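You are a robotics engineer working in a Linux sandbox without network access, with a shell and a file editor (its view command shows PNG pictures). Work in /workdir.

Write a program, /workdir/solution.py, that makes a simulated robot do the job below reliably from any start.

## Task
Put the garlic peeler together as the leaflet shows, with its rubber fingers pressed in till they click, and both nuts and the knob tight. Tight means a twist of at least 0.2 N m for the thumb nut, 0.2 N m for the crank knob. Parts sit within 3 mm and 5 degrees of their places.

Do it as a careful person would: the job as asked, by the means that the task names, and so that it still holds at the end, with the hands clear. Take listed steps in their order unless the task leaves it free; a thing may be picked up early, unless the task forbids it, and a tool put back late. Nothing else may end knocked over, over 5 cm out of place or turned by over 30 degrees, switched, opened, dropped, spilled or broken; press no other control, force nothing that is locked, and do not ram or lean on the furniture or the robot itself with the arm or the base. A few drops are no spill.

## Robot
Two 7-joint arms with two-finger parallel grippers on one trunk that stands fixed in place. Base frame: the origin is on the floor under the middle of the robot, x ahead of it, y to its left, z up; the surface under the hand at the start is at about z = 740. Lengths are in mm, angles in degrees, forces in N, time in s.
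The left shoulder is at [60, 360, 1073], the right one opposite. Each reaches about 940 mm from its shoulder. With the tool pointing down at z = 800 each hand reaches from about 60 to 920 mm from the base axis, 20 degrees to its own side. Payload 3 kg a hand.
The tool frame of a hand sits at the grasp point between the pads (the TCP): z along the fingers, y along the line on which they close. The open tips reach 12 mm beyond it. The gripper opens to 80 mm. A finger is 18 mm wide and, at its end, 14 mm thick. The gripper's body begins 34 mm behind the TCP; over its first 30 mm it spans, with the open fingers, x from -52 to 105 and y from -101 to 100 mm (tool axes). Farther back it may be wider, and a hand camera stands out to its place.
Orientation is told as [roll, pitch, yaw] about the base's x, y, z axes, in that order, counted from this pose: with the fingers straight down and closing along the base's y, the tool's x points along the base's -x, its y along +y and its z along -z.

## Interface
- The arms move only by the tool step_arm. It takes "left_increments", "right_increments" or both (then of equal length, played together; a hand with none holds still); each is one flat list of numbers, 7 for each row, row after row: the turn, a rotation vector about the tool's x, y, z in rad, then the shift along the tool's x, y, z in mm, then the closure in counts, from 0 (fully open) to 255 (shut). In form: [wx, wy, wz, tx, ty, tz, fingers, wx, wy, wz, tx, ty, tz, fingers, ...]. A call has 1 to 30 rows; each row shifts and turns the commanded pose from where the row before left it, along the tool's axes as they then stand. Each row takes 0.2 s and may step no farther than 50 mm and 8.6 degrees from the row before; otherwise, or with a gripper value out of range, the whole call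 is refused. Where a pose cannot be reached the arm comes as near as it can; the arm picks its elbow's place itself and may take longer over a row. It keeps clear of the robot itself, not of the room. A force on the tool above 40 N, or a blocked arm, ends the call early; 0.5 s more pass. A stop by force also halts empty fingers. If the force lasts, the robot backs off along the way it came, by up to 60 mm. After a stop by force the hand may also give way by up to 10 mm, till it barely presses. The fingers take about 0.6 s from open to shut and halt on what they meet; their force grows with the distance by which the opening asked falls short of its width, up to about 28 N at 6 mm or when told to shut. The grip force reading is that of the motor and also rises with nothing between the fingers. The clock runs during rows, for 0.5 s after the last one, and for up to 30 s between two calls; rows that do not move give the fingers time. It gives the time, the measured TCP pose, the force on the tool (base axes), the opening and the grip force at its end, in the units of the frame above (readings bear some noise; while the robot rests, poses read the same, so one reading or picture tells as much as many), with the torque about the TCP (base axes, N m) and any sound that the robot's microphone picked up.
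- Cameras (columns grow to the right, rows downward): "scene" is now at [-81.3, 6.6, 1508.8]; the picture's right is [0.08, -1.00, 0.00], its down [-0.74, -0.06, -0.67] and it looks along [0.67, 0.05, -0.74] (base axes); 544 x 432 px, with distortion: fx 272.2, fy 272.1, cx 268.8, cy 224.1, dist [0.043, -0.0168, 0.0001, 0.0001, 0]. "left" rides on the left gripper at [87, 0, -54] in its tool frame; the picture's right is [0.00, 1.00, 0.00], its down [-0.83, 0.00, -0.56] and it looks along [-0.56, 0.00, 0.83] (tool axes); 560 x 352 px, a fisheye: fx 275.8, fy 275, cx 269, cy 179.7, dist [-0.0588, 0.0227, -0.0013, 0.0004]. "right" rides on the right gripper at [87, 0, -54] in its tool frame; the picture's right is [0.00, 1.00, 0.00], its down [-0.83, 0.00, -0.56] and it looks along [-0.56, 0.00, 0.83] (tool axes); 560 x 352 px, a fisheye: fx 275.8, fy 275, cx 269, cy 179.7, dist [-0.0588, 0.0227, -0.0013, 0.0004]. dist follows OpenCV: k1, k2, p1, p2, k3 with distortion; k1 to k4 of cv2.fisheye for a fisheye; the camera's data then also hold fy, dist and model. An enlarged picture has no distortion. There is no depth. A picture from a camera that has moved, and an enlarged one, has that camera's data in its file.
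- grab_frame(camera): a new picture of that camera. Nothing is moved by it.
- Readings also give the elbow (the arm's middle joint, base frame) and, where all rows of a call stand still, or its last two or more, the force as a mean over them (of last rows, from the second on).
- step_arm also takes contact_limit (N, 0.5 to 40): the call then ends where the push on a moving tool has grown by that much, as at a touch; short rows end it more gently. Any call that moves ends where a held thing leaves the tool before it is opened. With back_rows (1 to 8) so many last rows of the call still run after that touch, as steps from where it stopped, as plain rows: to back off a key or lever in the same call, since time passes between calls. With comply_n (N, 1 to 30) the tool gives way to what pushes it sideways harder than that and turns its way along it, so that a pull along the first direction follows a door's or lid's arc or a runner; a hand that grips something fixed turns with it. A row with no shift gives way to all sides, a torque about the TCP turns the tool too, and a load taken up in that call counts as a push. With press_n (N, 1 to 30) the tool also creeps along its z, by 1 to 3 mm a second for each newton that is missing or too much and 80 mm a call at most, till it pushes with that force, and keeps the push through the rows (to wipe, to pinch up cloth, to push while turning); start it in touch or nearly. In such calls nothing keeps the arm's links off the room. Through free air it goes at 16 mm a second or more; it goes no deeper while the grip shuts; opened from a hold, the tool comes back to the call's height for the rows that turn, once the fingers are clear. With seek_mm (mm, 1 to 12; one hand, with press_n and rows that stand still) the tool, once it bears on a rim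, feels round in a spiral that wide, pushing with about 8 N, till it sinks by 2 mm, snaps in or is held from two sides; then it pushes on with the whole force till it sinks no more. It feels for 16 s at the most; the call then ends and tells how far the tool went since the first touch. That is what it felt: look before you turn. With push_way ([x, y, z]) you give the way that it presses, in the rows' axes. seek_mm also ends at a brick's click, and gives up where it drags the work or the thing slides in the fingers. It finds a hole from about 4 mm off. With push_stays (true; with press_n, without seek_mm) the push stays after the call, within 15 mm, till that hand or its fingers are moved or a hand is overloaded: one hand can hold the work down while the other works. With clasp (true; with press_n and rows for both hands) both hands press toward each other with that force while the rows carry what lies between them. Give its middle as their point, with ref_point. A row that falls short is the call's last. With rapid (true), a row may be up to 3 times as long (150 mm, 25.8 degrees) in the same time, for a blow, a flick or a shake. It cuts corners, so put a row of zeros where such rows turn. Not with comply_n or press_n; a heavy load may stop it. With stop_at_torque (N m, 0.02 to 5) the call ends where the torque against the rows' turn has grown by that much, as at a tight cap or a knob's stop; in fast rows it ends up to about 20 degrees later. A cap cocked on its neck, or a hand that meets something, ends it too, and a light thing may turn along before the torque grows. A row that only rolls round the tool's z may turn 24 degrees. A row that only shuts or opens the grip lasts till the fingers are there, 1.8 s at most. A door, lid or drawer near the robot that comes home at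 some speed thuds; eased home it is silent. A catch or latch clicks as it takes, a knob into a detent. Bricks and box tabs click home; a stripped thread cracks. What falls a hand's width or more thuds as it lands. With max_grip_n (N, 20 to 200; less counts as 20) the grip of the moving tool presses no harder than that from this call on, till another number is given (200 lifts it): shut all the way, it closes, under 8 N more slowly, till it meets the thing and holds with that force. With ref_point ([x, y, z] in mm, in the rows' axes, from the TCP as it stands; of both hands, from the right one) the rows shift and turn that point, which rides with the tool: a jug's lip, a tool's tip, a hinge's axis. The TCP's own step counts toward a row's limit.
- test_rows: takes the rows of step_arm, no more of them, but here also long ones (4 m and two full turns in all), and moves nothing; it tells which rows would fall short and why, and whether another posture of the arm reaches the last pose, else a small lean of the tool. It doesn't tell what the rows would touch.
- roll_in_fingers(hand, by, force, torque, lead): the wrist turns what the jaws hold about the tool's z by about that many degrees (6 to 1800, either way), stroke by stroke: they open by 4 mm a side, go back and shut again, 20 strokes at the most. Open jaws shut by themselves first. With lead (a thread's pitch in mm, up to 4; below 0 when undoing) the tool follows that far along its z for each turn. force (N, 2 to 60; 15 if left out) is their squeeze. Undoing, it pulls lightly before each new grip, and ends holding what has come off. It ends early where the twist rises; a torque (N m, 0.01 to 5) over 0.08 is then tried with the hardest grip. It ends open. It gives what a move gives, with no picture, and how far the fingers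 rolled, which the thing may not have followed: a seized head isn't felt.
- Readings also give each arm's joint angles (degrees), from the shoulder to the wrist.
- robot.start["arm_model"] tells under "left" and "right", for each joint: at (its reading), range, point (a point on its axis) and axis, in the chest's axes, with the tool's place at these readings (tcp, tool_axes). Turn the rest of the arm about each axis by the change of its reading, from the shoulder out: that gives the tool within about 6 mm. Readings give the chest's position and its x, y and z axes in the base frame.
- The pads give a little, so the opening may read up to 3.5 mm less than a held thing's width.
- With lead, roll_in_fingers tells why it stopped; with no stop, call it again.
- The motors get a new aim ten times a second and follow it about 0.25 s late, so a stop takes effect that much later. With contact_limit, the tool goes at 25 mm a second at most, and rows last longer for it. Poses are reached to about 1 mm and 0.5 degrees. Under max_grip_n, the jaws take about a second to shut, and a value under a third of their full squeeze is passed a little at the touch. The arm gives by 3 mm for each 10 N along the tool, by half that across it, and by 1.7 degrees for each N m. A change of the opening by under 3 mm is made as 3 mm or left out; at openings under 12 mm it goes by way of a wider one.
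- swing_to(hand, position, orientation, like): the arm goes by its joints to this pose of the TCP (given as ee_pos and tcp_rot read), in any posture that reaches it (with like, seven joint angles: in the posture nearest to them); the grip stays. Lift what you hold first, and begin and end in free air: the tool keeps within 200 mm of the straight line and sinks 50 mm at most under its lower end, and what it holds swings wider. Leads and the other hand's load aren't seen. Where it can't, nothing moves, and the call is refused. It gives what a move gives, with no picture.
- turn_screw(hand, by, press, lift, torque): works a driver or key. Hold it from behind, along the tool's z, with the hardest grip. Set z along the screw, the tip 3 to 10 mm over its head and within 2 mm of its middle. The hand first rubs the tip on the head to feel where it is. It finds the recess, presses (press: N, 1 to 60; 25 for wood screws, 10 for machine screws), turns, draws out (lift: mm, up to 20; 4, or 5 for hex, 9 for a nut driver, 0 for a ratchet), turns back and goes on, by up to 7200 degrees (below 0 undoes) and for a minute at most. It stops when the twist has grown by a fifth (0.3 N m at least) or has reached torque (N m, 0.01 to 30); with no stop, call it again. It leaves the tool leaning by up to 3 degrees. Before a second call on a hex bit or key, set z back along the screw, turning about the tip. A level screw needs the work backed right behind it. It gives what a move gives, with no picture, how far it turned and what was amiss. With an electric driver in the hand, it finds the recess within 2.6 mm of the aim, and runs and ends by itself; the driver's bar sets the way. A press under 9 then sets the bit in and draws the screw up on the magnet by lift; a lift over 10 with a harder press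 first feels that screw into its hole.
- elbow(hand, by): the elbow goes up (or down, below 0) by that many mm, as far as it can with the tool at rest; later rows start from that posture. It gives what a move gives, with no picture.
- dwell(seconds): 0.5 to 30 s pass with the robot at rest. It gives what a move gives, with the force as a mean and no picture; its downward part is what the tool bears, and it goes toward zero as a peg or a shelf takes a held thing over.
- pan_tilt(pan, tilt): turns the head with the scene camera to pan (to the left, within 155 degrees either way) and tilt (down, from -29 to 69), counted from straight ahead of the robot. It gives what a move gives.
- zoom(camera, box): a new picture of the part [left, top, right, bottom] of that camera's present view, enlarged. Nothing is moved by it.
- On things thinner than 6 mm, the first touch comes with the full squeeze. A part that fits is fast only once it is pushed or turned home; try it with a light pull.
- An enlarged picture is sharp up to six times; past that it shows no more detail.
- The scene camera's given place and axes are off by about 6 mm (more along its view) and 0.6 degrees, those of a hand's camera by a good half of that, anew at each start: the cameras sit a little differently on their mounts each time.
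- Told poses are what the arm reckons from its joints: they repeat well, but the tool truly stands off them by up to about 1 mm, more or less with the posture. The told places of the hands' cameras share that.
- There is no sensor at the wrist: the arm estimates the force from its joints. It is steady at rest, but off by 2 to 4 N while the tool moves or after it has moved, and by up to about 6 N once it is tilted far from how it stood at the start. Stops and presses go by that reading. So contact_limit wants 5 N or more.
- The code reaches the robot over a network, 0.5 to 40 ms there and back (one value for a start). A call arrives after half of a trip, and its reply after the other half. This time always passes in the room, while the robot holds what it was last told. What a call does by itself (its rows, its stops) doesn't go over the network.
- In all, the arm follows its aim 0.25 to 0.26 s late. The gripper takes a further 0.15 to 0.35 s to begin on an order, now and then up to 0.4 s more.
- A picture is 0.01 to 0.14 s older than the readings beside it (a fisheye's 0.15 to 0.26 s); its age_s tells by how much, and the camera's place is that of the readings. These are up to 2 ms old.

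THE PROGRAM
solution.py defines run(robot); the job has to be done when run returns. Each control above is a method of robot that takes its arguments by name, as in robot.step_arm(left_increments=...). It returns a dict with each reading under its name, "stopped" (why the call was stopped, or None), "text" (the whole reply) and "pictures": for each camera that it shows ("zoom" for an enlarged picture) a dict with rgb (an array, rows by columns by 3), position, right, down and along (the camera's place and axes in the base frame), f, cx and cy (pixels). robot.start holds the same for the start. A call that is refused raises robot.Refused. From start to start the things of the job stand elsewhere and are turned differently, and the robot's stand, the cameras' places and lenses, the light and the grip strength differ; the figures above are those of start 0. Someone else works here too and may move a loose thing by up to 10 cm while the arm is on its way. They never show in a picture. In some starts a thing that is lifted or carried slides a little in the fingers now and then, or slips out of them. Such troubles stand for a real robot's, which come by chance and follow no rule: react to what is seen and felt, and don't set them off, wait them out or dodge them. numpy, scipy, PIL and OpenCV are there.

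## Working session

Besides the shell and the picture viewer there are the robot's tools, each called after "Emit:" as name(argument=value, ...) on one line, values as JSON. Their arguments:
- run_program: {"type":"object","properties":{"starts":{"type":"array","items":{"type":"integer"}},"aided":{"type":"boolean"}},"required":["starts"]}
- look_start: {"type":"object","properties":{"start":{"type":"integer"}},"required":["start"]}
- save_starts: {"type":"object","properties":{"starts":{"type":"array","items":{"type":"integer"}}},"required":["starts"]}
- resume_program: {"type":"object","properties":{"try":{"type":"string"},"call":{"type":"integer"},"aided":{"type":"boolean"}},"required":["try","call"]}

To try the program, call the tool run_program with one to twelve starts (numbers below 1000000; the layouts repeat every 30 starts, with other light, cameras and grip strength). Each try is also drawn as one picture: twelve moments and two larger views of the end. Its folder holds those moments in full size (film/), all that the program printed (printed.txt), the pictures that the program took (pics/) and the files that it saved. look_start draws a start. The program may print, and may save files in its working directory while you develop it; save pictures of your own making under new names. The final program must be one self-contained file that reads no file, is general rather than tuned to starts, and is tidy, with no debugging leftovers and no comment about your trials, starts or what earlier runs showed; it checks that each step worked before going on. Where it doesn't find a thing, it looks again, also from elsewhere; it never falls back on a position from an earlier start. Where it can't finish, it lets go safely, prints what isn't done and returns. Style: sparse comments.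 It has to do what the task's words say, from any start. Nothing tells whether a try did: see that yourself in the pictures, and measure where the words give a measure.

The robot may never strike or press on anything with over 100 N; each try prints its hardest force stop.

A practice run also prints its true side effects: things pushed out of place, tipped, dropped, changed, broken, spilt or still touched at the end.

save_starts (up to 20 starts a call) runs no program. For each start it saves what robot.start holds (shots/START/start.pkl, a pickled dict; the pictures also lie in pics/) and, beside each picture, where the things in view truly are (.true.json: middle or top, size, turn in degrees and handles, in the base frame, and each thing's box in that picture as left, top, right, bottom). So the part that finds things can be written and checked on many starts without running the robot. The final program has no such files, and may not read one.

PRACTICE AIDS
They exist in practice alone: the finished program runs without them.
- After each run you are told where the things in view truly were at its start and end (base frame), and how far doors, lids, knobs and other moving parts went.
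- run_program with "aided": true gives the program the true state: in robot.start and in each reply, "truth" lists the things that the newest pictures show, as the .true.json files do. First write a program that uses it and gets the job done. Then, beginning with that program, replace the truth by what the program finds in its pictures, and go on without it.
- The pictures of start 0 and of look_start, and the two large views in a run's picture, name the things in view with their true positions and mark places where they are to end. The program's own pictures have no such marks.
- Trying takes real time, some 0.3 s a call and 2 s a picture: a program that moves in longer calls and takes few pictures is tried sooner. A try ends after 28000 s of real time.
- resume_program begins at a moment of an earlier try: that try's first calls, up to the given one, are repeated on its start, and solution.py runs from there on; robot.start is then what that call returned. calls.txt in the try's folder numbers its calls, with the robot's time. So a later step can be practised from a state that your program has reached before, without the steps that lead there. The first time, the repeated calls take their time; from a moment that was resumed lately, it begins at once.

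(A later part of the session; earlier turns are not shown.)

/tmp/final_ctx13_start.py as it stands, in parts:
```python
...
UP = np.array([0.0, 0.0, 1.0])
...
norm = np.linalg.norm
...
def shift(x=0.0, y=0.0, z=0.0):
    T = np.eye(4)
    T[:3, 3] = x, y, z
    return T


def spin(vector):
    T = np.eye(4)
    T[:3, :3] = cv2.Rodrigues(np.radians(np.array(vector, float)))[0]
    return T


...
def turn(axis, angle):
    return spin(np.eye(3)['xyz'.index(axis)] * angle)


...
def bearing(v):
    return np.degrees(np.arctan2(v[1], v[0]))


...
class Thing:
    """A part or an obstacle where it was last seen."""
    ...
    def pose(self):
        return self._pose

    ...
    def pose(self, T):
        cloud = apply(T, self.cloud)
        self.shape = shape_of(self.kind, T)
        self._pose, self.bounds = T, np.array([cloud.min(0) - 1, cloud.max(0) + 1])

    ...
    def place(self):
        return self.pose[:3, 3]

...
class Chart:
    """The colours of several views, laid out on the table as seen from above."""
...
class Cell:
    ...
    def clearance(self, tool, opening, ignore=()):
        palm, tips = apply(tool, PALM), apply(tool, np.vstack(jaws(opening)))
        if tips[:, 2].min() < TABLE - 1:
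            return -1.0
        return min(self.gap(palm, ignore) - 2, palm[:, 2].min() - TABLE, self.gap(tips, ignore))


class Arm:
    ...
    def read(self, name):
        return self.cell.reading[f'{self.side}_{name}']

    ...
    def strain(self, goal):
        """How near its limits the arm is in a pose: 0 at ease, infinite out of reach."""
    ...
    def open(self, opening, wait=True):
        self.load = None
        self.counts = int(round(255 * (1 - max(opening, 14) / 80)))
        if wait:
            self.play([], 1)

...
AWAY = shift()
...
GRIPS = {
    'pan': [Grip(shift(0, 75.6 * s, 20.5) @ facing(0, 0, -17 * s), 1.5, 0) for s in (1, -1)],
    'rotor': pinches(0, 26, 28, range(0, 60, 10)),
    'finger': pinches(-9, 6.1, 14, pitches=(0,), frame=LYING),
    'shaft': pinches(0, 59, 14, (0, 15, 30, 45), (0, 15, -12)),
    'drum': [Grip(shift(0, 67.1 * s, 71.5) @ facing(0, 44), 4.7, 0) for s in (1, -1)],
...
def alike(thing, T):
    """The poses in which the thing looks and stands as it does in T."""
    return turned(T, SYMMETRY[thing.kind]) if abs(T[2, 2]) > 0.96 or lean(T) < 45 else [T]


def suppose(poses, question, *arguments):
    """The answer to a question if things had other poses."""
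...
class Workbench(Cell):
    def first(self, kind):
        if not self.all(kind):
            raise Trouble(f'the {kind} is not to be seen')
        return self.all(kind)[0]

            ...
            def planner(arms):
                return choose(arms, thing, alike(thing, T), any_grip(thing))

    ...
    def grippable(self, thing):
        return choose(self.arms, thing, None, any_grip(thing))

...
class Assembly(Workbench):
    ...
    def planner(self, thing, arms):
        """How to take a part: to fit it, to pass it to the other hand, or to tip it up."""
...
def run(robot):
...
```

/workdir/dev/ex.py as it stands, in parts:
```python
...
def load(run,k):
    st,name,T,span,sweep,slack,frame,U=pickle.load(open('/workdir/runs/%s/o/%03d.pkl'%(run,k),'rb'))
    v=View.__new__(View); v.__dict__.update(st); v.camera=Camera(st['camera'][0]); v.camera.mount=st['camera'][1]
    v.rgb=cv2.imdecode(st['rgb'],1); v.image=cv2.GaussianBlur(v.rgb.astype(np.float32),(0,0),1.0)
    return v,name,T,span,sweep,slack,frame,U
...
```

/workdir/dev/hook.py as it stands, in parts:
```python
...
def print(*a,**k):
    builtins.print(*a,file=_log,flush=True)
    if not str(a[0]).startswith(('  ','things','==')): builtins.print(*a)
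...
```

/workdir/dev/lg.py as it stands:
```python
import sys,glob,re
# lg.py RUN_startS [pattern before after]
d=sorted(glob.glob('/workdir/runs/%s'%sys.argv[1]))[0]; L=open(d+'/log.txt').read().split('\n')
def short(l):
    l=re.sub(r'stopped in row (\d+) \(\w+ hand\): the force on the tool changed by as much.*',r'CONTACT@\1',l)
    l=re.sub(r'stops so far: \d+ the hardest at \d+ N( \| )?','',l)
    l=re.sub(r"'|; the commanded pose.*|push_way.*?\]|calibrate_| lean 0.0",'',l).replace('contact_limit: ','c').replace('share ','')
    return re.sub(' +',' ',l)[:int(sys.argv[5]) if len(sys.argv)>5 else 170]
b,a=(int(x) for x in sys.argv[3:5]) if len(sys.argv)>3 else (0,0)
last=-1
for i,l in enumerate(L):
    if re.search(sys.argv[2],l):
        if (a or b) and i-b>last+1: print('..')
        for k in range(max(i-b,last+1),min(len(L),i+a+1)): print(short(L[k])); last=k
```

View /workdir/v/a.png

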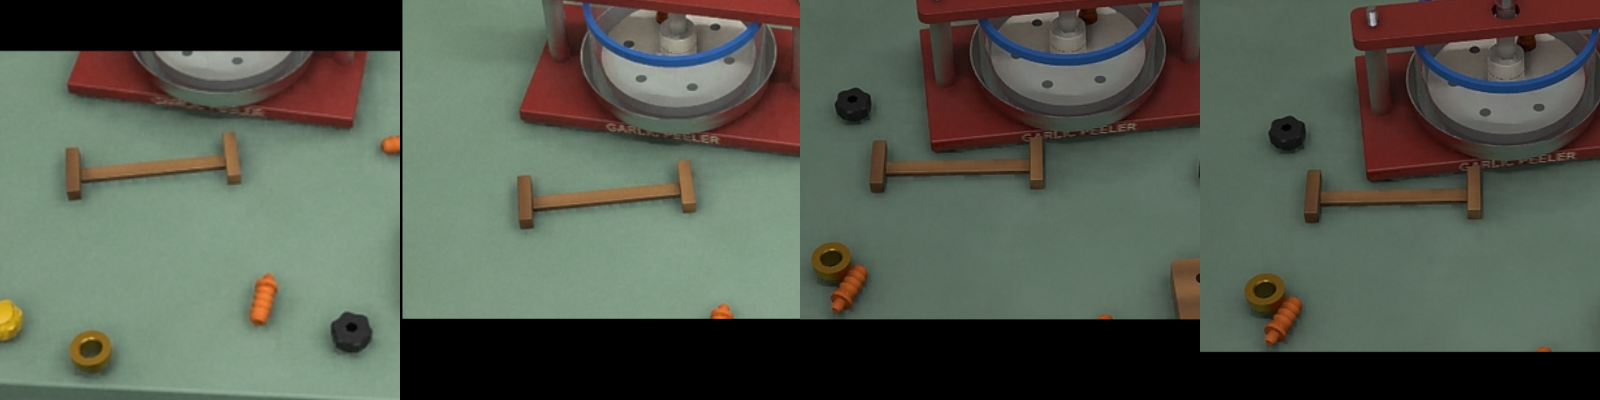

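```bash
cd /workdir; sed -n '/^class Thing/,$p' src/a_shapes.py; python dev/lg.py 042_start95 'TRUTH.*(rail|stand|bar|rest)|grasp bar|FALL bar' 0 0 220| head; python dev/lg.py 042_start105 'TRUTH.*(rail|stand|bar|rest)|grasp bar|FALL bar' 0 0 220| head; python - <<'EOF'
import json,glob
for s in (5,15):
    for f in glob.glob('/workdir/shots/%d/pics/*scene*.true.json'%s):
        d=json.load(open(f)); 
        for t in (d if isinstance(d,list) else d['things']):
            if 'bar' in t['name'] or 'rail' in t['name'] or 'stand' in t['name']: print(s,{k:v for k,v in t.items() if k not in('box','handles')})
EOF
```

```text
class Thing:
    """A part or an obstacle where it was last seen."""

    def __init__(self, kind, pose):
        self.kind = kind
        self.body = np.array(BODIES[kind], float)
        self.fitted = self.seen = False
        self.riders = []
        self.solids = []
        cloud = []
        for x, hx, hy, bore, r, low, high in self.body:
            outlines = [ring(r, z, x) if r else oblong(hx, hy, z) + (x, 0, 0) for z in (low, high)]
            self.solids += [] if bore else stack(*outlines)
            cloud += [a + t * (b - a) for a, b in sides(outlines[0]) for t in np.arange(0, 1, 8 / norm(b - a))]
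            cloud += list(outlines[1])
            grid = np.mgrid[-hx - r:hx + r:9, -hy - r:hy + r:9].reshape(2, -1).T
            cloud += [(x + u, v, 0) for u, v in grid if not low and corner_distance(abs(u) - hx, abs(v) - hy) < r - 3]
        self.cloud = np.array(cloud)
        self.radius = norm(self.cloud, axis=1).max()
        self.pose = self.origin = pose

    @property
    def pose(self):
        return self._pose

    @pose.setter
    def pose(self, T):
        cloud = apply(T, self.cloud)
        self.shape = shape_of(self.kind, T)
        self._pose, self.bounds = T, np.array([cloud.min(0) - 1, cloud.max(0) + 1])

    @property
    def place(self):
        return self.pose[:3, 3]

    def move(self, pose):
        for rider in self.riders:
            rider.move(pose @ inv(self.pose) @ rider.pose)
        self.pose = pose

    def distance(self, points):
        px, py, pz = apply(inv(self.pose), points).T[..., None]
        x, hx, hy, bore, r, low, high = self.body.T
        across = np.maximum(corner_distance(np.abs(px - x) - hx, np.abs(py) - hy) - r, bore - np.hypot(px - x, py))
        return corner_distance(across, np.maximum(low - pz, pz - high)).min(1)


def corner_distance(a, b):
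    return np.hypot(np.maximum(a, 0), np.maximum(b, 0)) + np.minimum(np.maximum(a, b), 0)


BULKY = ('pan', 'rotor', 'drum', 'bar')
LYING = shift(z=20) @ turn('y', -92.2)
SAGGING = shift(14) @ turn('y', 5.5) @ shift(-14)
# how a part may lie after a fall, and the round section by which it is picked up then: a point on its axis, its width
LOBED_STANCES = [turn('x', 180)] + [turn('x', a) @ turn('z', b) for a in (90, 38) for b in (0, 30)]
TUMBLES = {
    'shaft': ([turn('y', 90) @ turn('z', a) for a in (0, 30)], (0, 0, 24), 14),
    'nut': (LOBED_STANCES, (0, 0, 14), 27),
    'knob': (LOBED_STANCES, (0, 0, 15), 27),
    'bush': ([turn('x', 90), turn('x', 68), turn('x', 180)], (0, 0, 17), 28),
    'crank': ([turn('x', 90), turn('x', -90), turn('y', 152)], (HANDLE, 0, 36), 22),
}


def resting(kind, x, y, yaw):
    """The pose of a thing as it lies on the table."""
    if kind in ('finger', 'shaft'):
        return flat(x, y, TABLE + 7.4, yaw) @ inv(LYING) @ shift(z=-24 * (kind == 'shaft'))
    return flat(x, y, TABLE, yaw)


def set_down(thing, T):
    """The thing, turned like T, on the table over the origin."""
    cloud = apply(T, thing.cloud)
    return shift(*-(cloud.min(0) + cloud.max(0))[:2] / 2, TABLE - cloud[:, 2].min()) @ T


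def toppled(thing):
    return thing.kind in TUMBLES and lean(thing.pose) > 45
 > grasp bar [548. 115. 752.] w37.8/38.0 cost 1.7 gap 18.8
 TRUTH {name: bearing bar, centre: [510.0, 239.0, 769.0], yaw: -135.0, tilt: 9, foot_top_z: [747.0, 792.0]}
 TRUTH {name: bearing bar, centre: [505.0, 245.0, 745.0], yaw: -137.0, tilt: 0, foot_top_z: [740.0, 750.0]}
 > grasp bar [505. 247. 740.] w37.8/38.0 cost 0.0 gap 27.8
 TRUTH {name: bearing bar, centre: [653.0, 147.0, 888.0], yaw: -97.0, tilt: 0, foot_top_z: [883.0, 893.0]}
FALL bar [653. 149. 883.] goal [700. 110. 832.] real 687
 TRUTH {name: bearing bar, centre: [606.0, 180.0, 745.0], yaw: -108.0, tilt: 0, foot_top_z: [740.0, 750.0]}
 > grasp bar [607. 181. 740.] w37.8/38.0 cost 2.3 gap 17.8
 TRUTH {name: bearing bar, centre: [569.0, 27.0, 777.0], yaw: 90.0, tilt: 14, foot_top_z: [745.0, 809.0]}
 TRUTH {name: bearing bar, centre: [570.0, 29.0, 753.0], yaw: 90.0, tilt: 4, foot_top_z: [740.0, 766.0]}
 > grasp bar [580. 91. 752.] w38.0/38.0 cost 2.1 gap 17.0
 TRUTH {name: bearing bar, centre: [511.0, 269.0, 764.0], yaw: -180.0, tilt: 10, foot_top_z: [740.0, 789.0]}
 TRUTH {name: bearing bar, centre: [509.0, 270.0, 745.0], yaw: 180.0, tilt: 0, foot_top_z: [740.0, 750.0]}
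 > grasp bar [509. 270. 740.] w37.6/38.0 cost 0.0 gap 9.3
 TRUTH {name: bearing bar, centre: [696.0, 55.0, 896.0], yaw: 101.0, tilt: 0, foot_top_z: [890.0, 902.0]}
FALL bar [697. 56. 891.] goal [708. 46. 832.] real 937
 TRUTH {name: bearing bar, centre: [505.0, -14.0, 762.0], yaw: 102.0, tilt: 8, foot_top_z: [742.0, 783.0]}
 TRUTH {name: bearing bar, centre: [502.0, -14.0, 762.0], yaw: 102.0, tilt: 8, foot_top_z: [740.0, 783.0]}
 > grasp bar [503. -14. 757.] w37.8/38.0 cost 0.0 gap 12.3
 TRUTH {name: bearing bar, centre: [708.0, 46.0, 886.0], yaw: 101.0, tilt: 2, foot_top_z: [881.0, 892.0]}
5 {'name': 'bearing bar', 'centre': [548.0, 114.0, 757.0], 'size': [227.0, 38.0, 10.0], 'yaw': -91.0, 'tilt': 0, 'foot_top_z': [752.0, 762.0]}
15 {'name': 'bearing bar', 'centre': [579.0, 89.0, 757.0], 'size': [227.0, 38.0, 10.0], 'yaw': -93.0, 'tilt': 0, 'foot_top_z': [752.0, 762.0]}
```

```bash
cd /workdir; python dev/lg.py 042_start99 '== step 13' 0 130 200 | grep -v '^ \[\|both' | head -90
```

```text
(no output)
```

```bash
cd /workdir; python dev/lg.py 042_start99 '== step|FALL' 0 0 200; python dev/lg.py 042_start99 'FALL bush' 3 160 200 | grep -v '^ \[.*examine\|both' | head -100
```

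```text
== step 0 pan call 31 t 65 real 89
== step 1 rotor call 57 t 113 real 144
== step 2 finger call 114 t 214 real 268
FALL finger [630. 157. 783.] goal [632. 158. 767.] real 351
== step 3 shaft call 230 t 453 real 571
FALL shaft [593. 144. 829.] goal [594. 144. 786.] real 597
== step 4 drum call 283 t 542 real 670
== step 5 bar call 307 t 584 real 714
== step 6 nut call 391 t 735 real 874
FALL nut [606. 242. 867.] goal [609. 241. 842.] real 899
== step 7 bush call 473 t 1030 real 1411
FALL bush [594. 145. 882.] goal [593. 144. 832.] real 1448
== step 8 crank call 542 t 1168 real 1643
FALL crank [592. 145. 883.] goal [593. 144. 850.] real 1678
== step 9 knob call 597 t 1329 real 1903
FALL knob [592. 144. 885.] goal [594. 144. 862.] real 1950
..
 > grasp bush [596. 337. 739.] w26.5/28.0 cost 0.0 gap 22.0
 [185] l check_hold bush 0.96 d[ 0.1 1.1 -0.1] r[-0.4 -0.1 -0. ] -> [597. 337.6 779.3] yaw -60.7
 TRUTH {name: brass bush, centre: [593.0, 145.0, 891.0], yaw: -110.0, tilt: 0, foot_top_z: [882.0, 900.0]}
FALL bush [594. 145. 882.] goal [593. 144. 832.] real 1448
 TRUTH {name: brass bush, centre: [592.0, 144.0, 849.0], yaw: -100.0, tilt: 2, foot_top_z: [840.0, 859.0]}
 !! Lost(the bush slipped (forced)) _insert:2117 < fit:1872 < _fit2:2135
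 [186] l spot bush 0.67 d[-1.1 0.2 6.9] r[-1. 1.7 -0. ] -> [592.7 143. 838.9] yaw 81.1 lean 2.0
 [187] l spot bush 0.48 d[-0. 2. 4.4] r[ 1.3 -1.3 -0. ] -> [591.8 144.3 836.6] yaw 80.9 lean 9.4
 [188] l spot bush 0.93 d[-0.9 -1. 7. ] r[6.6 2.1 0. ] -> [593. 143.1 839.1] yaw 81.0 lean 2.5
 > AT SEAT [593. 143.1 839.1] yaw 81.0 lean 2.5
 #495 t1082 dwell r {seconds: 0.5} p[249.1 -700.0 1100.6] e[-0.9 0.0 0.6] F[0 0 0] w49.8 
 > things [(bush, [593, 143]), (leaflet, [736, 176]), (block, [391, -85]), (finger, [485, -65]), (finger, [336, -189]), (finger, [446, -179]), (finger, [308, -169]), (finger, [317, -46]), (knob, [362,
 [189] l spot bush 0.88 d[0.5 0.3 0.2] r[-0. 0. -0.] -> [593.5 143.5 839.3] yaw 81.0 lean 2.5
 [190] l spot bush 0.98 d[0.1 0.4 0.3] r[-0. 0. -0.] -> [593.6 143.9 839.6] yaw -69.0 lean 2.5
 #508 t1110 l {c9} p[593.4 145.0 864.0] e[0.1 0.5 0.2] F[0 -1 1] w37.5 
 > grasp bush [594. 143. 839.] w27.0/28.0 cost 0.0 gap 8.7
 [191] l check_hold bush 0.98 d[0.1 1.4 0.3] r[ 2.4 0.6 -0. ] -> [593.4 143.5 878.6] yaw -69.0 lean 3.2
 [192] l spot bearing 1.00 d[ 0.1 -0.4 -2.4] r[-0. 0. -0.] -> [593.2 143.6 829.6] yaw 81.1
 [193] l check_hold bush 0.99 d[ 0. 0. -0.] r[ 0. -0. -0.] -> [593.6 144.5 882. ] yaw -83.7
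 #521 t1129 l {c9} p[592.3 143.9 864.2] e[0.5 -0.5 8.6] F[0 -2 1] w27.0 CONTACT@20
 > lower left [ 0.2 -0. 7.1] tilt 0.3 F[0.5, -1.9, 0.6]
 #522 t1136 l {press_n: 28 seek_mm: 3 } p[591.7 144.8 863.2] e[-0.6 0.9 -1.0] F[0 -1 1] w26.8 the left tool went since the first touch: [-0.2 0.8 -0.9] | stopped in row 3 (left hand): it sank and bear
 [194] l check_hold bush 0.99 d[ 0.4 -0.5 -0.4] r[-2.4 -2.8 -0.1] -> [594.3 144.2 882.2] yaw -83.8 lean 3.9
 [195] l spot bearing 0.72 d[-0.1 0.5 0.5] r[-0. 0. 0.] -> [593.1 144.1 832.5] yaw 81.1
 [196] l check_hold bush 0.99 d[ 0.1 0. -0.1] r[-0. 0. -0.] -> [593. 144. 882.] yaw -68.6 lean 0.4
 #533 t1154 l {c9} p[593.2 143.7 860.4] e[0.4 0.6 5.4] F[-1 -1 1] w26.8 CONTACT@25
 > lower left [0.8 0. 3.8] tilt 0.3 F[-1.4, -0.7, 1.1]
 #534 t1157 l {c28} p[593.2 143.8 855.7] e[0.0 0.1 26.5] F[0 0 2] w26.8 CONTACT@13
 TRUTH {name: brass bush, centre: [593.0, 144.0, 841.0], yaw: -100.0, tilt: 0, foot_top_z: [832.0, 850.0]}
 #538 t1165 l {c31} p[593.6 143.9 861.8] e[0.4 0.1 26.6] F[-2 -2 3] w18.0 CONTACT@16
 > pressed snap False z -99.0 F[-2.4, -2.2, 2.7]
 [197] l spot bush 0.94 d[ 0.7 0.3 -1. ] r[-0. -0. 0.] -> [593.8 144.4 831. ] yaw -68.9
== step 8 crank call 542 t 1168 real 1643
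 [198] l spot shaft 0.93 d[-0.7 -0.1 -0.6] r[-0. -0. 0.8] -> [593.4 143.6 784.9] yaw -40.9
 [199] l spot crank 0.90 d[ 1.5 1. -0.9] r[-0. 0. 0.6] -> [425.4 529. 739.1] yaw -150.5
 [200] l spot crank 0.91 d[ 0.3 0. -0.2] r[ 0. -0. 0.] -> [425.7 529.1 738.9] yaw -150.5
 #551 t1190 l {c9} p[422.9 527.4 752.7] e[0.3 0.2 0.5] F[0 -1 2] w35.0 
 > grasp crank [425. 529. 739.] w25.5/25.2 cost 0.0 gap 28.0
 [201] l check_hold crank 0.63 d[-0.2 0.6 -0.4] r[-0.1 -0.6 -0.4] -> [425.7 529.3 778.7] yaw -150.1
 TRUTH {name: peeler crank, centre: [585.0, 114.0, 908.0], yaw: -101.0, tilt: 1, foot_top_z: [883.0, 932.0]}
FALL crank [592. 145. 883.] goal [593. 144. 850.] real 1678
 TRUTH {name: peeler crank, centre: [586.0, 108.0, 877.0], yaw: -101.0, tilt: 15, foot_top_z: [841.0, 912.0]}
 !! Lost(the crank slipped (forced)) _insert:2117 < fit:1872 < _fit2:2135
 [202] l spot crank 0.60 d[ 8. -2.6 -2.4] r[ 2.2 -2.7 -67.3] -> [597.7 136.4 847.6] yaw -108.2 lean 3.3
 [203] l spot crank 0.50 d[ 2.4 -3.4 -0.9] r[ 1.4 -3.7 -57.4] -> [593.2 139.6 848.6] yaw -98.3 lean 8.3
 [204] l spot crank 0.44 d[ 7.9 -7.3 2.5] r[ 1.4 -5.2 -77.8] -> [594.8 133.2 853.5] yaw -118.7 lean 11.0
 [205] l spot crank 0.45 d[10.2 -1.3 -1.5] r[ 2.7 -3.7 -71.7] -> [600.1 136.1 847.1] yaw -112.7 lean 3.8
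 [206] l spot crank 0.56 d[ 7.2 -2.9 -2.8] r[ -1.9 2.9 -67. ] -> [597.2 136.5 848.3] yaw -108.0 lean 4.7
 [207] l spot crank 0.60 d[2.3 0.3 1.9] r[ 4.8 1.1 -67.1] -> [595.3 142.3 857.9] yaw -107.9 lean 4.6
 [208] l spot crank 0.81 d[0.2 1.4 3.6] r[ 1. 6.3 -61.7] -> [594.1 144.1 859.8] yaw -102.2 lean 12.8
 [209] l spot crank 0.47 d[10.5 -5.3 -0.7] r[ -1. -1.7 -84. ] -> [597.9 132.7 856.1] yaw -124.9 lean 9.8
 [210] l spot crank 0.46 d[5. 0.8 0.7] r[ -1.3 2.3 -75.5] -> [597.8 140.8 856. ] yaw -116.7 lean 10.5
 [211] l spot crank 0.68 d[1.9 0.3 1.8] r[ 2. 8. -65.6] -> [594.9 142.7 858.1] yaw -106.1 lean 6.3
 [212] l spot crank 0.62 d[ 1.8 0.3 -3.5] r[ 5.1 1.1 -66.6] -> [594.9 142.6 858.5] yaw -107.5 lean 4.9
 [213] l spot crank 0.80 d[-0.1 0.5 -1.6] r[ 1.2 7.3 -61.3] -> [593.8 144.2 860.5] yaw -101.8 lean 13.6
 [214] l spot crank 0.43 d[-6.4 -6.3 -1.9] r[ -2. 2. -72.6] -> [584.3 142.9 861. ] yaw -113.3 lean 8.8
 [215] l spot crank 0.44 d[-1.6 -2. 1.6] r[ 1.4 1. -63.7] -> [591.1 142.9 863.8] yaw -105.0 lean 8.3
 [216] l spot crank 0.52 d[ 1.2 -1.7 -0.7] r[ 1.9 -1. -67.8] -> [593.3 141.5 861.5] yaw -108.8 lean 9.8
 > AT SEAT [594.1 144.1 859.8] yaw -102.2 lean 12.8
 #565 t1251 dwell r {seconds: 0.5} p[249.1 -700.2 1100.5] e[-0.9 -0.2 0.5] F[0 -2 -1] w49.8 
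 > things [(crank, [594, 144]), (leaflet, [735, 176]), (block, [391, -85]), (finger, [485, -65]), (finger, [336, -189]), (finger, [446, -179]), (finger, [308, -169]), (finger, [317, -46]), (knob, [362
 [217] l spot crank 0.76 d[ 0.3 -0.2 0.2] r[ 0. -0. 0.9] -> [593.9 144. 859.9] yaw -101.2 lean 12.8
 [218] l spot crank 0.72 d[0.5 0.7 2.2] r[-0. 0. 0.9] -> [593.9 144.6 863.2] yaw -101.1 lean 18.2
 [235] l spot crank 0.47 d[ 0.4 -0.7 0.3] r[ 0. -0. 0.5] -> [594. 143.4 860.2] yaw -100.8 lean 12.8
 [236] l spot crank 0.46 d[ 0.8 0.9 -0. ] r[-0. 0. 0.5] -> [594.2 144.7 861.2] yaw -100.5 lean 18.2
 #580 t1307 l {c9} p[592.6 137.5 874.5] e[0.8 -1.0 -0.2] F[-1 -2 1] w35.5 
 > grasp crank [594. 144. 862.] w25.5/25.2 cost 0.0 gap 10.5
 [237] l check_hold crank 0.73 d[ 0.5 0.8 -0.5] r[-0.3 -0.5 0.6] -> [595. 145.1 901.9] yaw -101.6 lean 15.1
 [238] l spot shaft 0.91 d[0.9 0.1 0. ] r[0. 0. 0.8] -> [594.3 143.6 785.5] yaw -40.1
 [239] l check_hold crank 0.78 d[ 0.2 -0.1 -0.2] r[ 0.4 0.2 -0.2] -> [595.1 144.2 881.6] yaw -160.3 lean 0.2
 #592 t1323 l {c9} p[591.1 143.0 863.6] e[0.8 0.2 1.3] F[-1 1 4] w25.5 
 > lower left [ 0.8 0.2 -0.1] tilt 0.1 F[-1.2, 0.9, 4.3]
 #593 t1325 l {c20} p[591.5 142.8 863.4] e[1.2 -0.0 25.1] F[-1 1 2] w25.5 CONTACT@8
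 > pressed snap False z -0.3 F[-1.4, 1.1, 2.0]
 TRUTH {name: peeler crank, centre: [561.0, 133.0, 872.0], yaw: -160.0, tilt: 5, foot_top_z: [844.0, 900.0]}
 [240] l spot crank 0.38 d[ 6.3 2.4 -0.1] r[0. 0. 0.2] -> [600.6 146.2 849.9] yaw -159.8
 [241] l spot crank 0.82 d[ 0.9 0.2 -0.5] r[0. 0. 0.] -> [595.2 143.9 850.9] yaw -160.1 lean 5.5
== step 9 knob call 597 t 1329 real 1903
 [242] r spot stud 0.52 d[ 9.8 2.9 -0.4] r[-0. 0. 0.] -> [604.1 146.6 756.6] yaw -40.1
 [243] r spot stud 0.76 d[-0.5 0.1 0. ] r[ 0. -0. 0.] -> [593.9 143.8 757. ] yaw -40.1
 [244] r spot stud 0.32 d[2.4 2.3 0.1] r[ 0. -0. -0.] -> [596.7 149.9 757. ] yaw -40.1
 [245] r spot stud 0.76 d[-0.5 4.1 0. ] r[ 0. -0. -0.] -> [593.9 143.8 757. ] yaw -40.1
 [246] r spot stud 0.31 d[ 1.5 -2.5 0.1] r[-0. 0. -0.] -> [599.8 141.2 757.1] yaw -40.1
 [247] r spot stud 0.23 d[-1.5 2.2 -0. ] r[ 0. 0. -0.] -> [596.9 149.8 757. ] yaw -40.1
 [248] r spot stud 0.31 d[-0.4 -3.2 0.2] r[-0. -0. 0.] -> [597.9 136.4 757.2] yaw -40.1
 [249] r spot stud 0.76 d[3.5 0.1 0. ] r[ 0. -0. 0.] -> [593.9 143.8 757. ] yaw -40.1
 [250] r spot stud 0.28 d[-2.5 2.6 -0.1] r[0. 0. 0.] -> [587.9 150.3 756.9] yaw -40.1
 [251] r spot stud 0.27 d[0. 2.8 0.9] r[0. 0. 0.] -> [590.4 142.4 757.8] yaw -40.1
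 [252] r spot knob 0.81 d[-1.2 -0.7 1.1] r[-0. -0. 1.3] -> [361.3 182.8 741.1] yaw 4.4
 [253] r spot knob 0.86 d[ 0. 0.1 -0.4] r[-0. -0. -0.] -> [361.4 182.9 740.7] yaw 124.4
 #609 t1364 r {c9} p[361.2 182.4 756.3] e[-0.1 -0.1 -0.2] F[2 0 -1] w36.8 
 > grasp knob [361. 183. 741.] w27.0/27.0 cost 0.0 gap 28.0
 [254] r check_hold knob 0.93 d[-0.1 0.6 0. ] r[-0. 0.4 -0.1] -> [360.3 182.3 780.4] yaw 124.3 lean 0.6
FALL knob [592. 144. 885.] goal [594. 144. 862.] real 1950
 !! Lost(the knob slipped (forced)) _insert:2117 < fit:1872 < _fit2:2135
 [255] l spot knob 0.84 d[-0.4 -0.6 6.6] r[ 0.2 0. -19.8] -> [593.2 143.5 868.6] yaw -59.8 lean 0.2
 [256] l spot knob 0.83 d[-0.4 0.4 6.6] r[ -7.5 -1.3 -19.7] -> [593.2 143.6 868.6] yaw -59.8 lean 0.4
 [257] l spot knob 0.42 d[-0.5 -2.4 4.5] r[ -2.7 2.7 -22.1] -> [592.4 142.7 866.8] yaw -62.3 lean 10.6
 [258] l spot knob 0.36 d[-2.3 -0.4 4.3] r[ -1.2 3.2 -16.4] -> [592.3 144.5 866.6] yaw -56.8 lean 11.4
```

```bash
cd /workdir; python dev/lg.py 042_start99 'FALL knob' 0 400 220 | grep -v '^ \[.*\(examine\|spot\)\|both' | head -50
```

```text
..
FALL knob [592. 144. 885.] goal [594. 144. 862.] real 1950
 !! Lost(the knob slipped (forced)) _insert:2117 < fit:1872 < _fit2:2135
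 > AT SEAT [593.1 143.6 868.7] yaw -59.9 lean 0.3
 #625 t1404 dwell r {seconds: 0.5} p[250.2 -700.6 1100.4] e[0.2 -0.6 0.4] F[2 0 -1] w52.0 
 > things [(knob, [593, 144]), (leaflet, [736, 175]), (block, [391, -85]), (finger, [485, -65]), (finger, [336, -189]), (finger, [446, -179]), (finger, [308, -169]), (finger, [316, -46]), (nut, [593, 251])] missing []
 #637 t1431 elbow r {hand: right by: 400} p[563.8 193.1 958.6] e[-0.1 -0.0 -0.2] F[2 1 -2] w37.0 [39 44 13 71 -10 66 -68] 
 #641 t1437 r {c9} p[593.7 143.1 886.0] e[1.0 -0.1 0.1] F[1 1 -2] w37.0 
 > grasp knob [593. 143. 871.] w27.0/27.0 cost 0.0 gap 11.9
 [278] r check_hold knob 0.96 d[-0.3 -0.7 0.4] r[-0.3 0.1 0. ] -> [593.2 143.9 910.4] yaw 119.7 lean 0.5
 TRUTH {name: drive shaft, centre: [592.0, 145.0, 843.0], yaw: -73.0, tilt: 18, foot_top_z: [799.0, 887.0]}
 TRUTH {name: brass bush, centre: [592.0, 145.0, 845.0], yaw: -101.0, tilt: 16, foot_top_z: [831.0, 859.0]}
 TRUTH {name: peeler crank, centre: [555.0, 163.0, 877.0], yaw: 169.0, tilt: 20, foot_top_z: [840.0, 915.0]}
 !! Lost(the shaft is not where it was) spot:1371 < measure:1411 < sight_seat:1739 < insert:1752 < _insert:2118 < fit:1872 < _fit2:2135
Trouble: the shaft is not where it was
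 #654 t1456 r {c9} p[593.5 142.8 900.9] e[1.1 0.9 16.0] F[2 0 1] w27.0 CONTACT@17
 > lower left [ 0.4 0.2 14.6] tilt 0.4 F[2.4, 0.4, 1.0]
 > put down at [593. 143. 871.]
 #665 t1486 dwell r {seconds: 0.5} p[250.3 -699.9 1100.6] e[0.3 0.1 0.6] F[2 0 -1] w37.0 
 > things [(leaflet, [736, 176]), (block, [391, -85]), (finger, [485, -65]), (finger, [336, -189]), (finger, [446, -179]), (finger, [308, -169]), (finger, [316, -46]), (nut, [594, 254])] missing [knob]
 !! Trouble(a knob is not to be seen) fetch:1657 < fit:1870 < _fit2:2135
Trouble: a knob is not to be seen
 #698 t1549 elbow l {hand: left by: 400} p[651.4 143.5 962.6] e[0.3 0.1 0.3] F[-2 0 2] w37.5 [-11 24 35 107 -17 54 31] 
 #701 t1556 dwell r {seconds: 0.5} p[248.0 -698.4 1098.9] e[-2.0 1.6 -1.1] F[1 -1 -1] w37.0 
 #717 t1577 elbow l {hand: left by: 400} p[501.7 150.4 980.9] e[1.7 0.4 0.9] F[1 -2 1] w37.5 [-12 -4 37 136 3 46 -144] 
 > things [(leaflet, [736, 176]), (block, [391, -85]), (finger, [485, -65]), (finger, [336, -189]), (finger, [446, -179]), (finger, [308, -169]), (finger, [317, -46]), (nut, [594, 253])] missing [knob]
 !! Trouble(a knob is not to be seen) fetch:1657 < fit:1870 < _fit2:2135
Trouble: a knob is not to be seen
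 #734 t1619 elbow l {hand: left by: 400} p[651.3 142.7 962.5] e[0.2 -0.7 0.2] F[0 -2 0] w37.5 [8 21 13 107 -6 52 24] 
 #737 t1627 dwell r {seconds: 0.5} p[250.1 -700.5 1097.9] e[0.1 -0.5 -2.1] F[1 -2 -1] w37.0 
 #758 t1662 elbow r {hand: right by: 400} p[740.8 -111.2 978.6] e[0.8 -1.2 -1.4] F[1 1 -1] w37.0 [4 39 22 78 -15 66 -140] 
 > things [(leaflet, [736, 177]), (block, [391, -85]), (finger, [485, -65]), (finger, [336, -189]), (finger, [446, -179]), (finger, [308, -169]), (finger, [316, -46]), (nut, [594, 253])] missing [knob]
 !! Trouble(a knob is not to be seen) fetch:1657 < fit:1870 < _fit2:2135
Trouble: a knob is not to be seen
 #772 t1696 dwell r {seconds: 0.5} p[249.4 -699.1 1098.8] e[-0.6 0.9 -1.2] F[2 0 -1] w37.0 
 #793 t1731 elbow r {hand: right by: 400} p[739.6 -108.7 981.1] e[-0.4 1.3 1.1] F[1 -2 -1] w37.0 [6 38 20 79 -13 65 -141] 
 > things [(leaflet, [736, 176]), (block, [391, -85]), (finger, [485, -65]), (finger, [336, -189]), (finger, [446, -179]), (finger, [308, -169]), (finger, [316, -46]), (nut, [590, 251])] missing [knob]
 !! Trouble(a knob is not to be seen) fetch:1657 < fit:1870 < _fit2:2135
Trouble: a knob is not to be seen
step 9 Traceback (most recent call last):
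 File "solution.py", line 2087, in run
 job.persist(_traced(job.fit),STEPS[i])
 ~~~~~~~~~~~^^^^^^^^^^^^^^^^^^^^^^^^^^^
 File "solution.py", line 2130, in _p2
 raise Trouble(giving up)
<run_path>.Trouble: giving up
```

```bash
cd /workdir; python dev/lg.py 042_start98 'FALL rotor' 0 70 220 | grep -v '^ \[.*\(examine\|spot\)\|both' | head -20; python dev/lg.py 042_start90 'FALL rotor' 0 120 220 | grep -v '^ \[.*\(examine\|spot\)\|both' | head -20; sed -n '/^BODIES/,/^}/p' src/a_shapes.py; cat dev/x_big.py
```

```text
..
FALL rotor [692. 113. 802.] goal [711. 93. 765.] real 162
 TRUTH {name: peeler rotor, centre: [692.0, 115.0, 798.0], yaw: -32.0, tilt: 4, foot_top_z: [775.0, 820.0]}
 !! Lost(the rotor slipped (forced)) _insert:2117 < fit:1872 < _fit2:2135
 > AT SEAT [692.1 112. 779.9] yaw 88.2 lean 3.9
 #81 t166 dwell r {seconds: 0.5} p[248.8 -699.9 1097.6] e[-1.2 0.1 -2.4] F[1 0 1] w79.9 
 > things [(rotor, [692, 112]), (leaflet, [752, -51]), (bar, [575, 93]), (rails, [575, 93]), (block, [496, -128]), (shaft, [498, -190]), (drum, [682, -167]), (finger, [449, -102]), (finger, [515, 7]), (finger, [421, -8])
 !! Stuck(the rotor is out of reach) make_room:1559 < set_aside:1538 < fetch:1664 < fit:1870 < _fit2:2135
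Trouble: the rotor is out of reach
 > AT SEAT [692.2 112.1 779.7] yaw 88.3 lean 3.9
 #94 t197 dwell r {seconds: 0.5} p[248.7 -699.9 1097.6] e[-1.3 0.1 -2.4] F[0 0 -2] w79.9 
 > things [(rotor, [692, 112]), (leaflet, [752, -51]), (bar, [575, 93]), (rails, [575, 93]), (block, [496, -128]), (shaft, [498, -190]), (drum, [682, -167]), (finger, [449, -102]), (finger, [515, 7]), (finger, [421, -8])
 !! Stuck(the rotor is out of reach) make_room:1559 < set_aside:1538 < fetch:1664 < fit:1870 < _fit2:2135
Trouble: the rotor is out of reach
 > AT SEAT [692.3 112.3 779.8] yaw 88.2 lean 3.9
 #107 t228 dwell r {seconds: 0.5} p[248.9 -699.8 1097.6] e[-1.1 0.2 -2.4] F[1 0 0] w79.9 
 > things [(rotor, [692, 112]), (leaflet, [753, -52]), (bar, [575, 93]), (rails, [575, 93]), (block, [496, -128]), (shaft, [498, -189]), (drum, [682, -167]), (finger, [448, -102]), (finger, [421, -8]), (finger, [515, 7])
 !! Stuck(the rotor is out of reach) make_room:1559 < set_aside:1538 < fetch:1664 < fit:1870 < _fit2:2135
Trouble: the rotor is out of reach
 > AT SEAT [692.3 112.2 779.9] yaw 88.2 lean 3.9
..
FALL rotor [697. 142. 870.] goal [711. 98. 765.] real 155
 TRUTH {name: peeler rotor, centre: [693.0, 122.0, 798.0], yaw: -84.0, tilt: 4, foot_top_z: [775.0, 820.0]}
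 !! Lost(the rotor slipped (forced)) _insert:2117 < fit:1872 < _fit2:2135
 #73 t140 elbow l {hand: left by: 400} p[248.7 698.6 1098.2] e[-1.3 -1.4 -1.8] F[-1 -1 1] w52.9 [-34 -32 -24 144 -13 67 -19] 
 #78 t161 dwell r {seconds: 0.5} p[250.1 -700.6 1098.8] e[0.1 -0.6 -1.2] F[0 0 1] w80.0 
 [40] l find rotor 0.25 d[-8.6 5.3 -0. ] r[ 0. -0. 26.6] -> [659.4 51.3 740. ] yaw 26.6
 > things [(leaflet, [761, -79]), (bar, [578, 18]), (rails, [578, 18]), (block, [491, -186]), (shaft, [491, -248]), (drum, [669, -200]), (finger, [444, -158]), (finger, [576, -139]), (finger, [433, 55]), (finger, [406, -
 !! Lost(the rotor is not where it was) spot:1371 < measure:1411 < survey:1919
Trouble: the rotor is not where it was
 #104 t255 dwell r {seconds: 0.5} p[250.2 -700.6 1098.8] e[0.2 -0.6 -1.2] F[-1 -1 1] w80.0 
 [82] l find rotor 0.45 d[12.4 6.4 0. ] r[-0. 0. 18.8] -> [680.4 94.4 740. ] yaw 18.8
 > things [(leaflet, [761, -79]), (bar, [578, 18]), (rails, [578, 18]), (block, [491, -186]), (shaft, [491, -248]), (drum, [669, -200]), (finger, [444, -158]), (finger, [575, -139]), (finger, [433, 55]), (finger, [406, -
 !! Lost(the rotor is not where it was) spot:1371 < measure:1411 < survey:1919
Trouble: the rotor is not where it was
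 #125 t342 dwell r {seconds: 0.5} p[250.2 -700.6 1098.8] e[0.2 -0.6 -1.2] F[-1 -2 1] w80.0 
 [124] l find rotor 0.32 d[-10.1 -7.4 -0. ] r[ -0. -0. -28.4] -> [641.9 58.6 740. ] yaw -28.4
 > things [(leaflet, [761, -79]), (bar, [578, 18]), (rails, [578, 18]), (block, [491, -186]), (shaft, [491, -248]), (drum, [669, -200]), (finger, [425, -192]), (finger, [575, -139]), (finger, [433, 55]), (finger, [406, -
BODIES = {
    'base': [box(115, 65, 0, 14), rod(14, 14, 25), rod(5, 25, 42)]
            + [rod(r, low, high, x) for x in (-POST, POST) for r, low, high in ((8, 14, 92), (4, 92, 116))],
    'pan': [rod(70, 0, 2.5), rod(74, 2.5, 11, bore=68), rod(77, 11, 22, bore=71)],
    'rotor': [rod(61, 0, 10), rod(14, 10, 35)],
    'finger': [rod(4, 0, 8), rod(7.5, 8, 40)],
    'shaft': [rod(7, 0, 75), rod(4, 75, 88)],
    'drum': [rod(69.5, 0, 72.5, bore=64.8)],
    'bar': [box(113.5, 19, 0, 10)],
    'rails': [box(5, 28, 0, 18, x) for x in (-56, 56)] + [box(56, 5, 0, 8)],
    'nut': [rod(14, 0, 16)],
    'bush': [rod(10, 0, 10), rod(14, 10, 18)],
    'crank': [box(44, 12.6, 0, 12, 32), rod(11.5, 12, 48, HANDLE)],
    'knob': [rod(14, 0, 19)],
    'block': [box(90, 40, 0, 20)],
    'leaflet': [box(20, 240, 0, 305, 20)],
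}

_ins=Assembly.insert; _cnt=defaultdict(int)
def _insert(self,arm):
    th=arm.load; k=th.kind
    big=self.first('base').place[0]>650
    if k!='pan' and (k in BULKY)==big and _cnt[k]<1:
        _cnt[k]+=1; self.check_hold(arm)
        goal=self.best_goal(arm,th,Grip(inv(arm.hold),arm.girth,0))
        rng=np.random.default_rng(int(abs(goal[1,3])*100)+_cnt[k])
        a=bearing(th.origin[:3,3]-goal[:3,3])+rng.normal(0,30); r=rng.uniform(10,80) if big else rng.uniform(0,2.5)
        for z in range(0,120,10):
            T=shift(*r*turn('z',a)[:2,0],SEATS[k].clear+z)@goal@inv(arm.hold)
            if arm.room(T)>10 or not big: break
        arm.travel(T)
        print('FALL',k,th.place.round(),'goal',goal[:3,3].round(),'real %.0f'%(time.time()-_D.t0))
        arm.open(min(80,arm.girth+25)); raise Lost(th,'slipped (forced)')
    return _ins(self,arm)
Assembly.insert=_insert
_wrap(Assembly,'look_at_seat',lambda s,r,k:'AT SEAT %s'%_desc(r.pose))
def _p2(self,step,*a):
    self.doubts.clear()
    for attempt in range(6):
        try:
            if attempt: self.free_hands(); _traced(self.survey)(*a)
            return step(*a)
        except (Trouble,self.robot.Refused) as e:
            if 'forced' not in str(e): print('Trouble:',e)
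            if isinstance(e,Lost): self.strayed.add(e.thing.kind)
    raise Trouble('giving up')
Assembly.persist=_p2
STEPS[:]=['pan','rotor','finger','shaft','drum','bar','nut','bush','crank','knob']
_fit=Assembly.fit
def _fit2(self,k):
    if self.first('base').place[0]<=650 or k in STEPS[:6]: _fit(self,k)
Assembly.fit=_fit2
```

```bash
cd /workdir; cat dev/mock.py | head -70; ls runs/042_start98/state*; cat dev/mk.py
```

```text
exec(open('/workdir/dev/truth.py').read())
from scipy.spatial.transform import Rotation
import os
class Mock:
    class Refused(Exception): pass
    def __init__(s,n):
        s.start=pickle.load(open(f'/workdir/shots/{n}/start.pkl','rb')); s.r=dict(s.start); s.n=n; s.calls=0; s.t=0; s.w=27; s.notes=[]; s.zooms=0
        s.P=pickle.load(open((glob.glob(f'/workdir/runs/007_start{n}/pics.pkl')+glob.glob(f'/workdir/runs/024_start{n}/pics.pkl'))[0],'rb'))
    def reply(s,**k):
        s.calls+=1; s.r=dict(s.r,stopped=None,text='heard: snap',t=s.t,**k); return s.r
    def note(s,m):
        import traceback
        m+=' in '+'<'.join(x.name for x in traceback.extract_stack()[-3:2:-1] if x.name not in('call','play','g','persist','run1','fit'))
        if not any(n.split(' in ')[1]==m.split(' in ')[1] and n[:8]==m[:8] for n in s.notes): s.notes.append(m)
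    def step_arm(s,left_increments=None,right_increments=None,**o):
        json.dumps([left_increments,right_increments,o])
        arm=s.job.arms[left_increments is None]; rows=np.reshape(left_increments or right_increments,(-1,7)); T=arm.pose; h=arm.side
        assert 1<=len(rows)<=30
        for r in rows:
            a=np.degrees(norm(r[:3]))
            assert norm(r[3:6])<=50 and (a<=8.6 or norm(r[:2])<1e-6 and a<24),r
            T=T@shift(*r[3:6])@spin(np.degrees(r[:3])); s.t+=0.2
            if norm(r[:6])>1e-6:
                if arm.strain(T)==np.inf: s.note('REACH %s %s'%(h,arm.coordinates(T).round()))
                ign=[t for t in s.job.things if t is arm.load or t.distance(T[None,:3,3])[0]<16]
                g=min(s.job.clearance(T,w,ign) for w in ({arm.width,round(80*(1-r[6]/255),1)} if not arm.load else [arm.width]))
                if g<-0.6 or g<3 and any(x.name=='travel' for x in __import__('traceback').extract_stack()): s.note('HIT %s %.0f at %s'%(h,g,T[:3,3].round()))
        s.t+=.5
        w=80*(1-rows[-1,6]/255)
        if rows[-1,6]==255: w=s.w
        e=Rotation.from_matrix(T[:3,:3]@np.diag([-1.,1,-1])).as_euler('xyz',degrees=True)
        return s.reply(**{h+'_ee_pos':T[:3,3].tolist(),h+'_tcp_rot':e.tolist(),h+'_grip_width':w,h+'_moment':[0,0,.4]})
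    def pan_tilt(s,**k): return s.reply()
    dwell=elbow=pan_tilt
    def roll_in_fingers(s,**k): return s.reply(**{'fingers rolled':720.,k['hand']+'_grip_width':42})
    def grab_frame(s,camera): s.k=0; return dict(pictures=dict(scene=s.P[0]))
    def zoom(s,camera,box):
        s.zooms+=1
        if camera=='scene': s.k+=1; return dict(pictures=dict(zoom=s.P[s.k]))
        assert box[0]>=0 and box[1]>=0 and box[2]<=560 and box[3]<=352,box
        arm=s.job.arms[camera=='right']; r,d,a,p=(arm.pose@arm.eyes[0])[:3].T
        return dict(pictures=dict(zoom=dict(rgb=np.zeros((50,50,3),np.uint8),position=p,right=r,down=d,along=a,f=30.,cx=25.,cy=25.)))
_loc,_ref=locate,refine
def locate(view,shape,T,*a): return _loc(view,shape,T,*a) if view.camera.name=='scene' else (T,.9)
def refine(views,shape,T,*a): return _ref(views,shape,T,*a) if views[0].camera.name=='scene' else (T,.9)
def pre(cls,name,fn):
    f=getattr(cls,name)
    def g(self,*a): fn(self,*a); return f(self,*a)
    setattr(cls,name,g)
pre(Workbench,'grasp',lambda s,arm,th,grip,rise:(setattr(s.robot,'w',14 if th.kind=='finger' and grip.width<30 else grip.width),s.robot.log.append('%s:%s'%(th.kind[:2],arm.side[0]))))
pre(Assembly,'receive',lambda s,*a:setattr(s.robot,'w',13))
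pre(Assembly,'crank_stop',lambda s,*a:setattr(s.robot,'w',0))
pre(Assembly,'turn_down',lambda s,*a:setattr(s.robot,'w',27))
pre(Workbench,'put_down',lambda s,*a:s.robot.log.append('PUT'))
def run1(n):
    m=Mock(n); m.log=[]; job=m.job=Assembly(m); t0=time.time()
    try:
        job.get_bearings()
        for k in STEPS: job.fit(k)
        job.free_hands()
    except Trouble as e: import traceback; m.notes.append('TROUBLE %s '%e+' < '.join(x.name for x in traceback.extract_tb(e.__traceback__)[:0:-1])+str([(t.kind,t.place.round().tolist()) for t in job.things if not t.fitted]))
    print(n,'%.0fs'%(time.time()-t0),'calls',m.calls,'zooms',m.zooms,'t %.0f'%m.t,' '.join(m.log)); [print('    ',x) for x in m.notes]; sys.stdout.flush()
if __name__=='__main__':
    for n in map(int,sys.argv[1:]): run1(n)
runs/042_start98/state00.json
runs/042_start98/state01.json
import sys,glob,json
# usage: mk.py final | mk.py LAST [statefile] [v]
src=''.join(open(f).read() for f in sorted(glob.glob('/workdir/src/[a-z]_*.py')))
a=sys.argv[1:]
if a[0]!='final':
    st=next((json.load(open(x)) for x in a if x.endswith('.json')),None)
    for x in a:
        if x.startswith('from='): st['step']=int(x[5:])
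    src+=open('/workdir/dev/hook.py').read()+'\nLAST=%d\nVERBOSE=%s\nSTATE=%r\n'%(int(a[0]),'v' in a,st)
    for x in a:
        if x.endswith('.py'): src+=open(x).read()
    if st: print('resume call',st['call'])
open('/workdir/solution.py','w').write(src); compile(src,'solution.py','exec')
```

```bash
cd /workdir; cat > /tmp/r2.py <<'EOF'
import glob,json,pickle,sys
exec(''.join(open(f).read() for f in sorted(glob.glob('/workdir/src/[a-z]_*.py'))))
np.set_printoptions(suppress=True,linewidth=150,precision=1)
def mkjob(run,k):
    st=json.load(open('/workdir/runs/%s/state%02d.json'%(run,k)))
    class R: pass
    R.start=pickle.load(open('/workdir/shots/%d/start.pkl'%(int(run.split('start')[1])%30),'rb'))
    job=Assembly(R)
    job.things=[Thing(k,np.array(p)) for k,p,f,r in st['things']]
    for t,(k,p,f,r) in zip(job.things,st['things']): t.fitted=f
    job.top=Chart.__new__(Chart); job.top.table=np.zeros(Chart.SIZE[::-1],np.uint8); cv2.fillConvexPoly(job.top.table,np.array(st['table'],np.int32),1)
    return job
if __name__=='__main__':
  job=mkjob('042_start98',1); r=job.first('rotor'); b=job.first('base'); print(b.place,bearing(b.pose[:,0]))
  for dx,dy in ((-19,19),(-19,-19),(19,19),(-25,0),(0,25),(0,-25),(25,0),(0,0)):
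    d=np.array([dx,dy,0.]); ax=np.cross(UP,d)/max(norm(d),1)*4
    r.pose=shift(*b.place[:2]+d[:2],780)@spin(ax)@turn('z',88)
    p=job.planner(r,job.arms); g=job.grippable(r)
    best=[(min(job.clearance(shift(z=z)@T@gr.tool,38,[r]) for z in (0,12,28,50)),round(bearing(-(T@gr.tool)[:3,0])),gr.cost,min(a.strain(T@gr.tool) for a in job.arms)) for T in alike(r,r.pose) for gr in GRIPS['rotor']]
    print(dx,dy,p and round(p.cost,1),g and round(g.cost,1),[np.round(x,1).tolist() for x in sorted([x for x in best if x[3]<9],reverse=True)[:3]])
EOF
timeout 250 python /tmp/r2.py
```

```text
[710.7  93.3 740. ] 88.11830745128596
-19 19 0.4 0.3 [[25.4, -61.0, 1.2, 0.0], [25.3, -52.0, 0.6, 0.0], [23.1, 128.0, 0.5, 0.3]]
-19 -19 0.4 0.3 [[26.3, 58.0, 1.2, 0.1], [24.8, 48.0, 0.6, 0.1], [23.8, 67.0, 1.2, 0.2]]
19 19 0.4 0.3 [[26.3, -122.0, 1.2, 0.0], [24.8, -132.0, 0.6, 0.0], [23.8, -113.0, 1.2, 0.0]]
-25 0 0.4 0.3 [[21.6, 178.0, 1.2, 0.1], [16.6, 37.0, 0.6, 0.1], [16.3, 59.0, 0.5, 0.0]]
0 25 0.5 0.4 [[19.3, -92.0, 1.2, 0.0], [19.0, -53.0, 1.2, 0.2], [18.7, -102.0, 1.2, 0.0]]
0 -25 0.4 0.3 [[19.0, 127.0, 1.2, 0.1], [18.7, 78.0, 1.2, 0.2], [18.1, 49.0, 1.2, 0.1]]
25 0 0.5 0.3 [[16.6, -143.0, 0.6, 0.1], [16.2, 38.0, 0.5, 0.1], [15.5, -42.0, 0.5, 0.0]]
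0 0 0.4 0.3 [[19.1, 48.0, 0.5, 0.0], [19.1, -132.0, 0.5, 0.0], [19.1, 128.0, 0.5, 0.6]]
```

```bash
cd /workdir; cat > /tmp/r3.py <<'EOF'
__name__='m'
exec(open('/tmp/r2.py').read())
job=mkjob('042_start98',1); r=job.first('rotor')
l=job.first('leaflet'); print(l.place,bearing(l.pose[:,0]))
for k in (2,3):
    d=pickle.load(open('/workdir/runs/042_start98/survey%02d.pkl'%(k+1),'rb'))
    job.things=[Thing(a,p) for a,p,f in d['things']]
    for t,(a,p,f) in zip(job.things,d['things']): t.fitted=f
    r=job.first('rotor'); l=job.first('leaflet'); print(l.place,bearing(l.pose[:,0]),[(t.kind,t.place.round().tolist(),t.fitted) for t in job.things if norm(t.place-r.place)<130])
    for o in job.things:
        if o is not r and suppose({o:AWAY},job.grippable,r): print('blocker',o.kind,o.place)
EOF
timeout 250 python /tmp/r3.py
```

```text
[810.  22. 740.] 0.7638984609300222
[752. -51. 740.] 30.329086041983718 [('base', [711.0, 93.0, 740.0], True), ('pan', [711.0, 93.0, 754.0], True), ('bar', [575.0, 93.0, 752.0], False), ('rails', [575.0, 93.0, 740.0], False), ('rotor', [692.0, 112.0, 780.0], False)]
blocker leaflet [752. -51. 740.]
[752. -51. 740.] 30.329086041983718 [('base', [711.0, 93.0, 740.0], True), ('pan', [711.0, 93.0, 754.0], True), ('bar', [575.0, 93.0, 752.0], False), ('rails', [575.0, 93.0, 740.0], False), ('rotor', [692.0, 112.0, 780.0], False)]
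blocker leaflet [752. -51. 740.]
```

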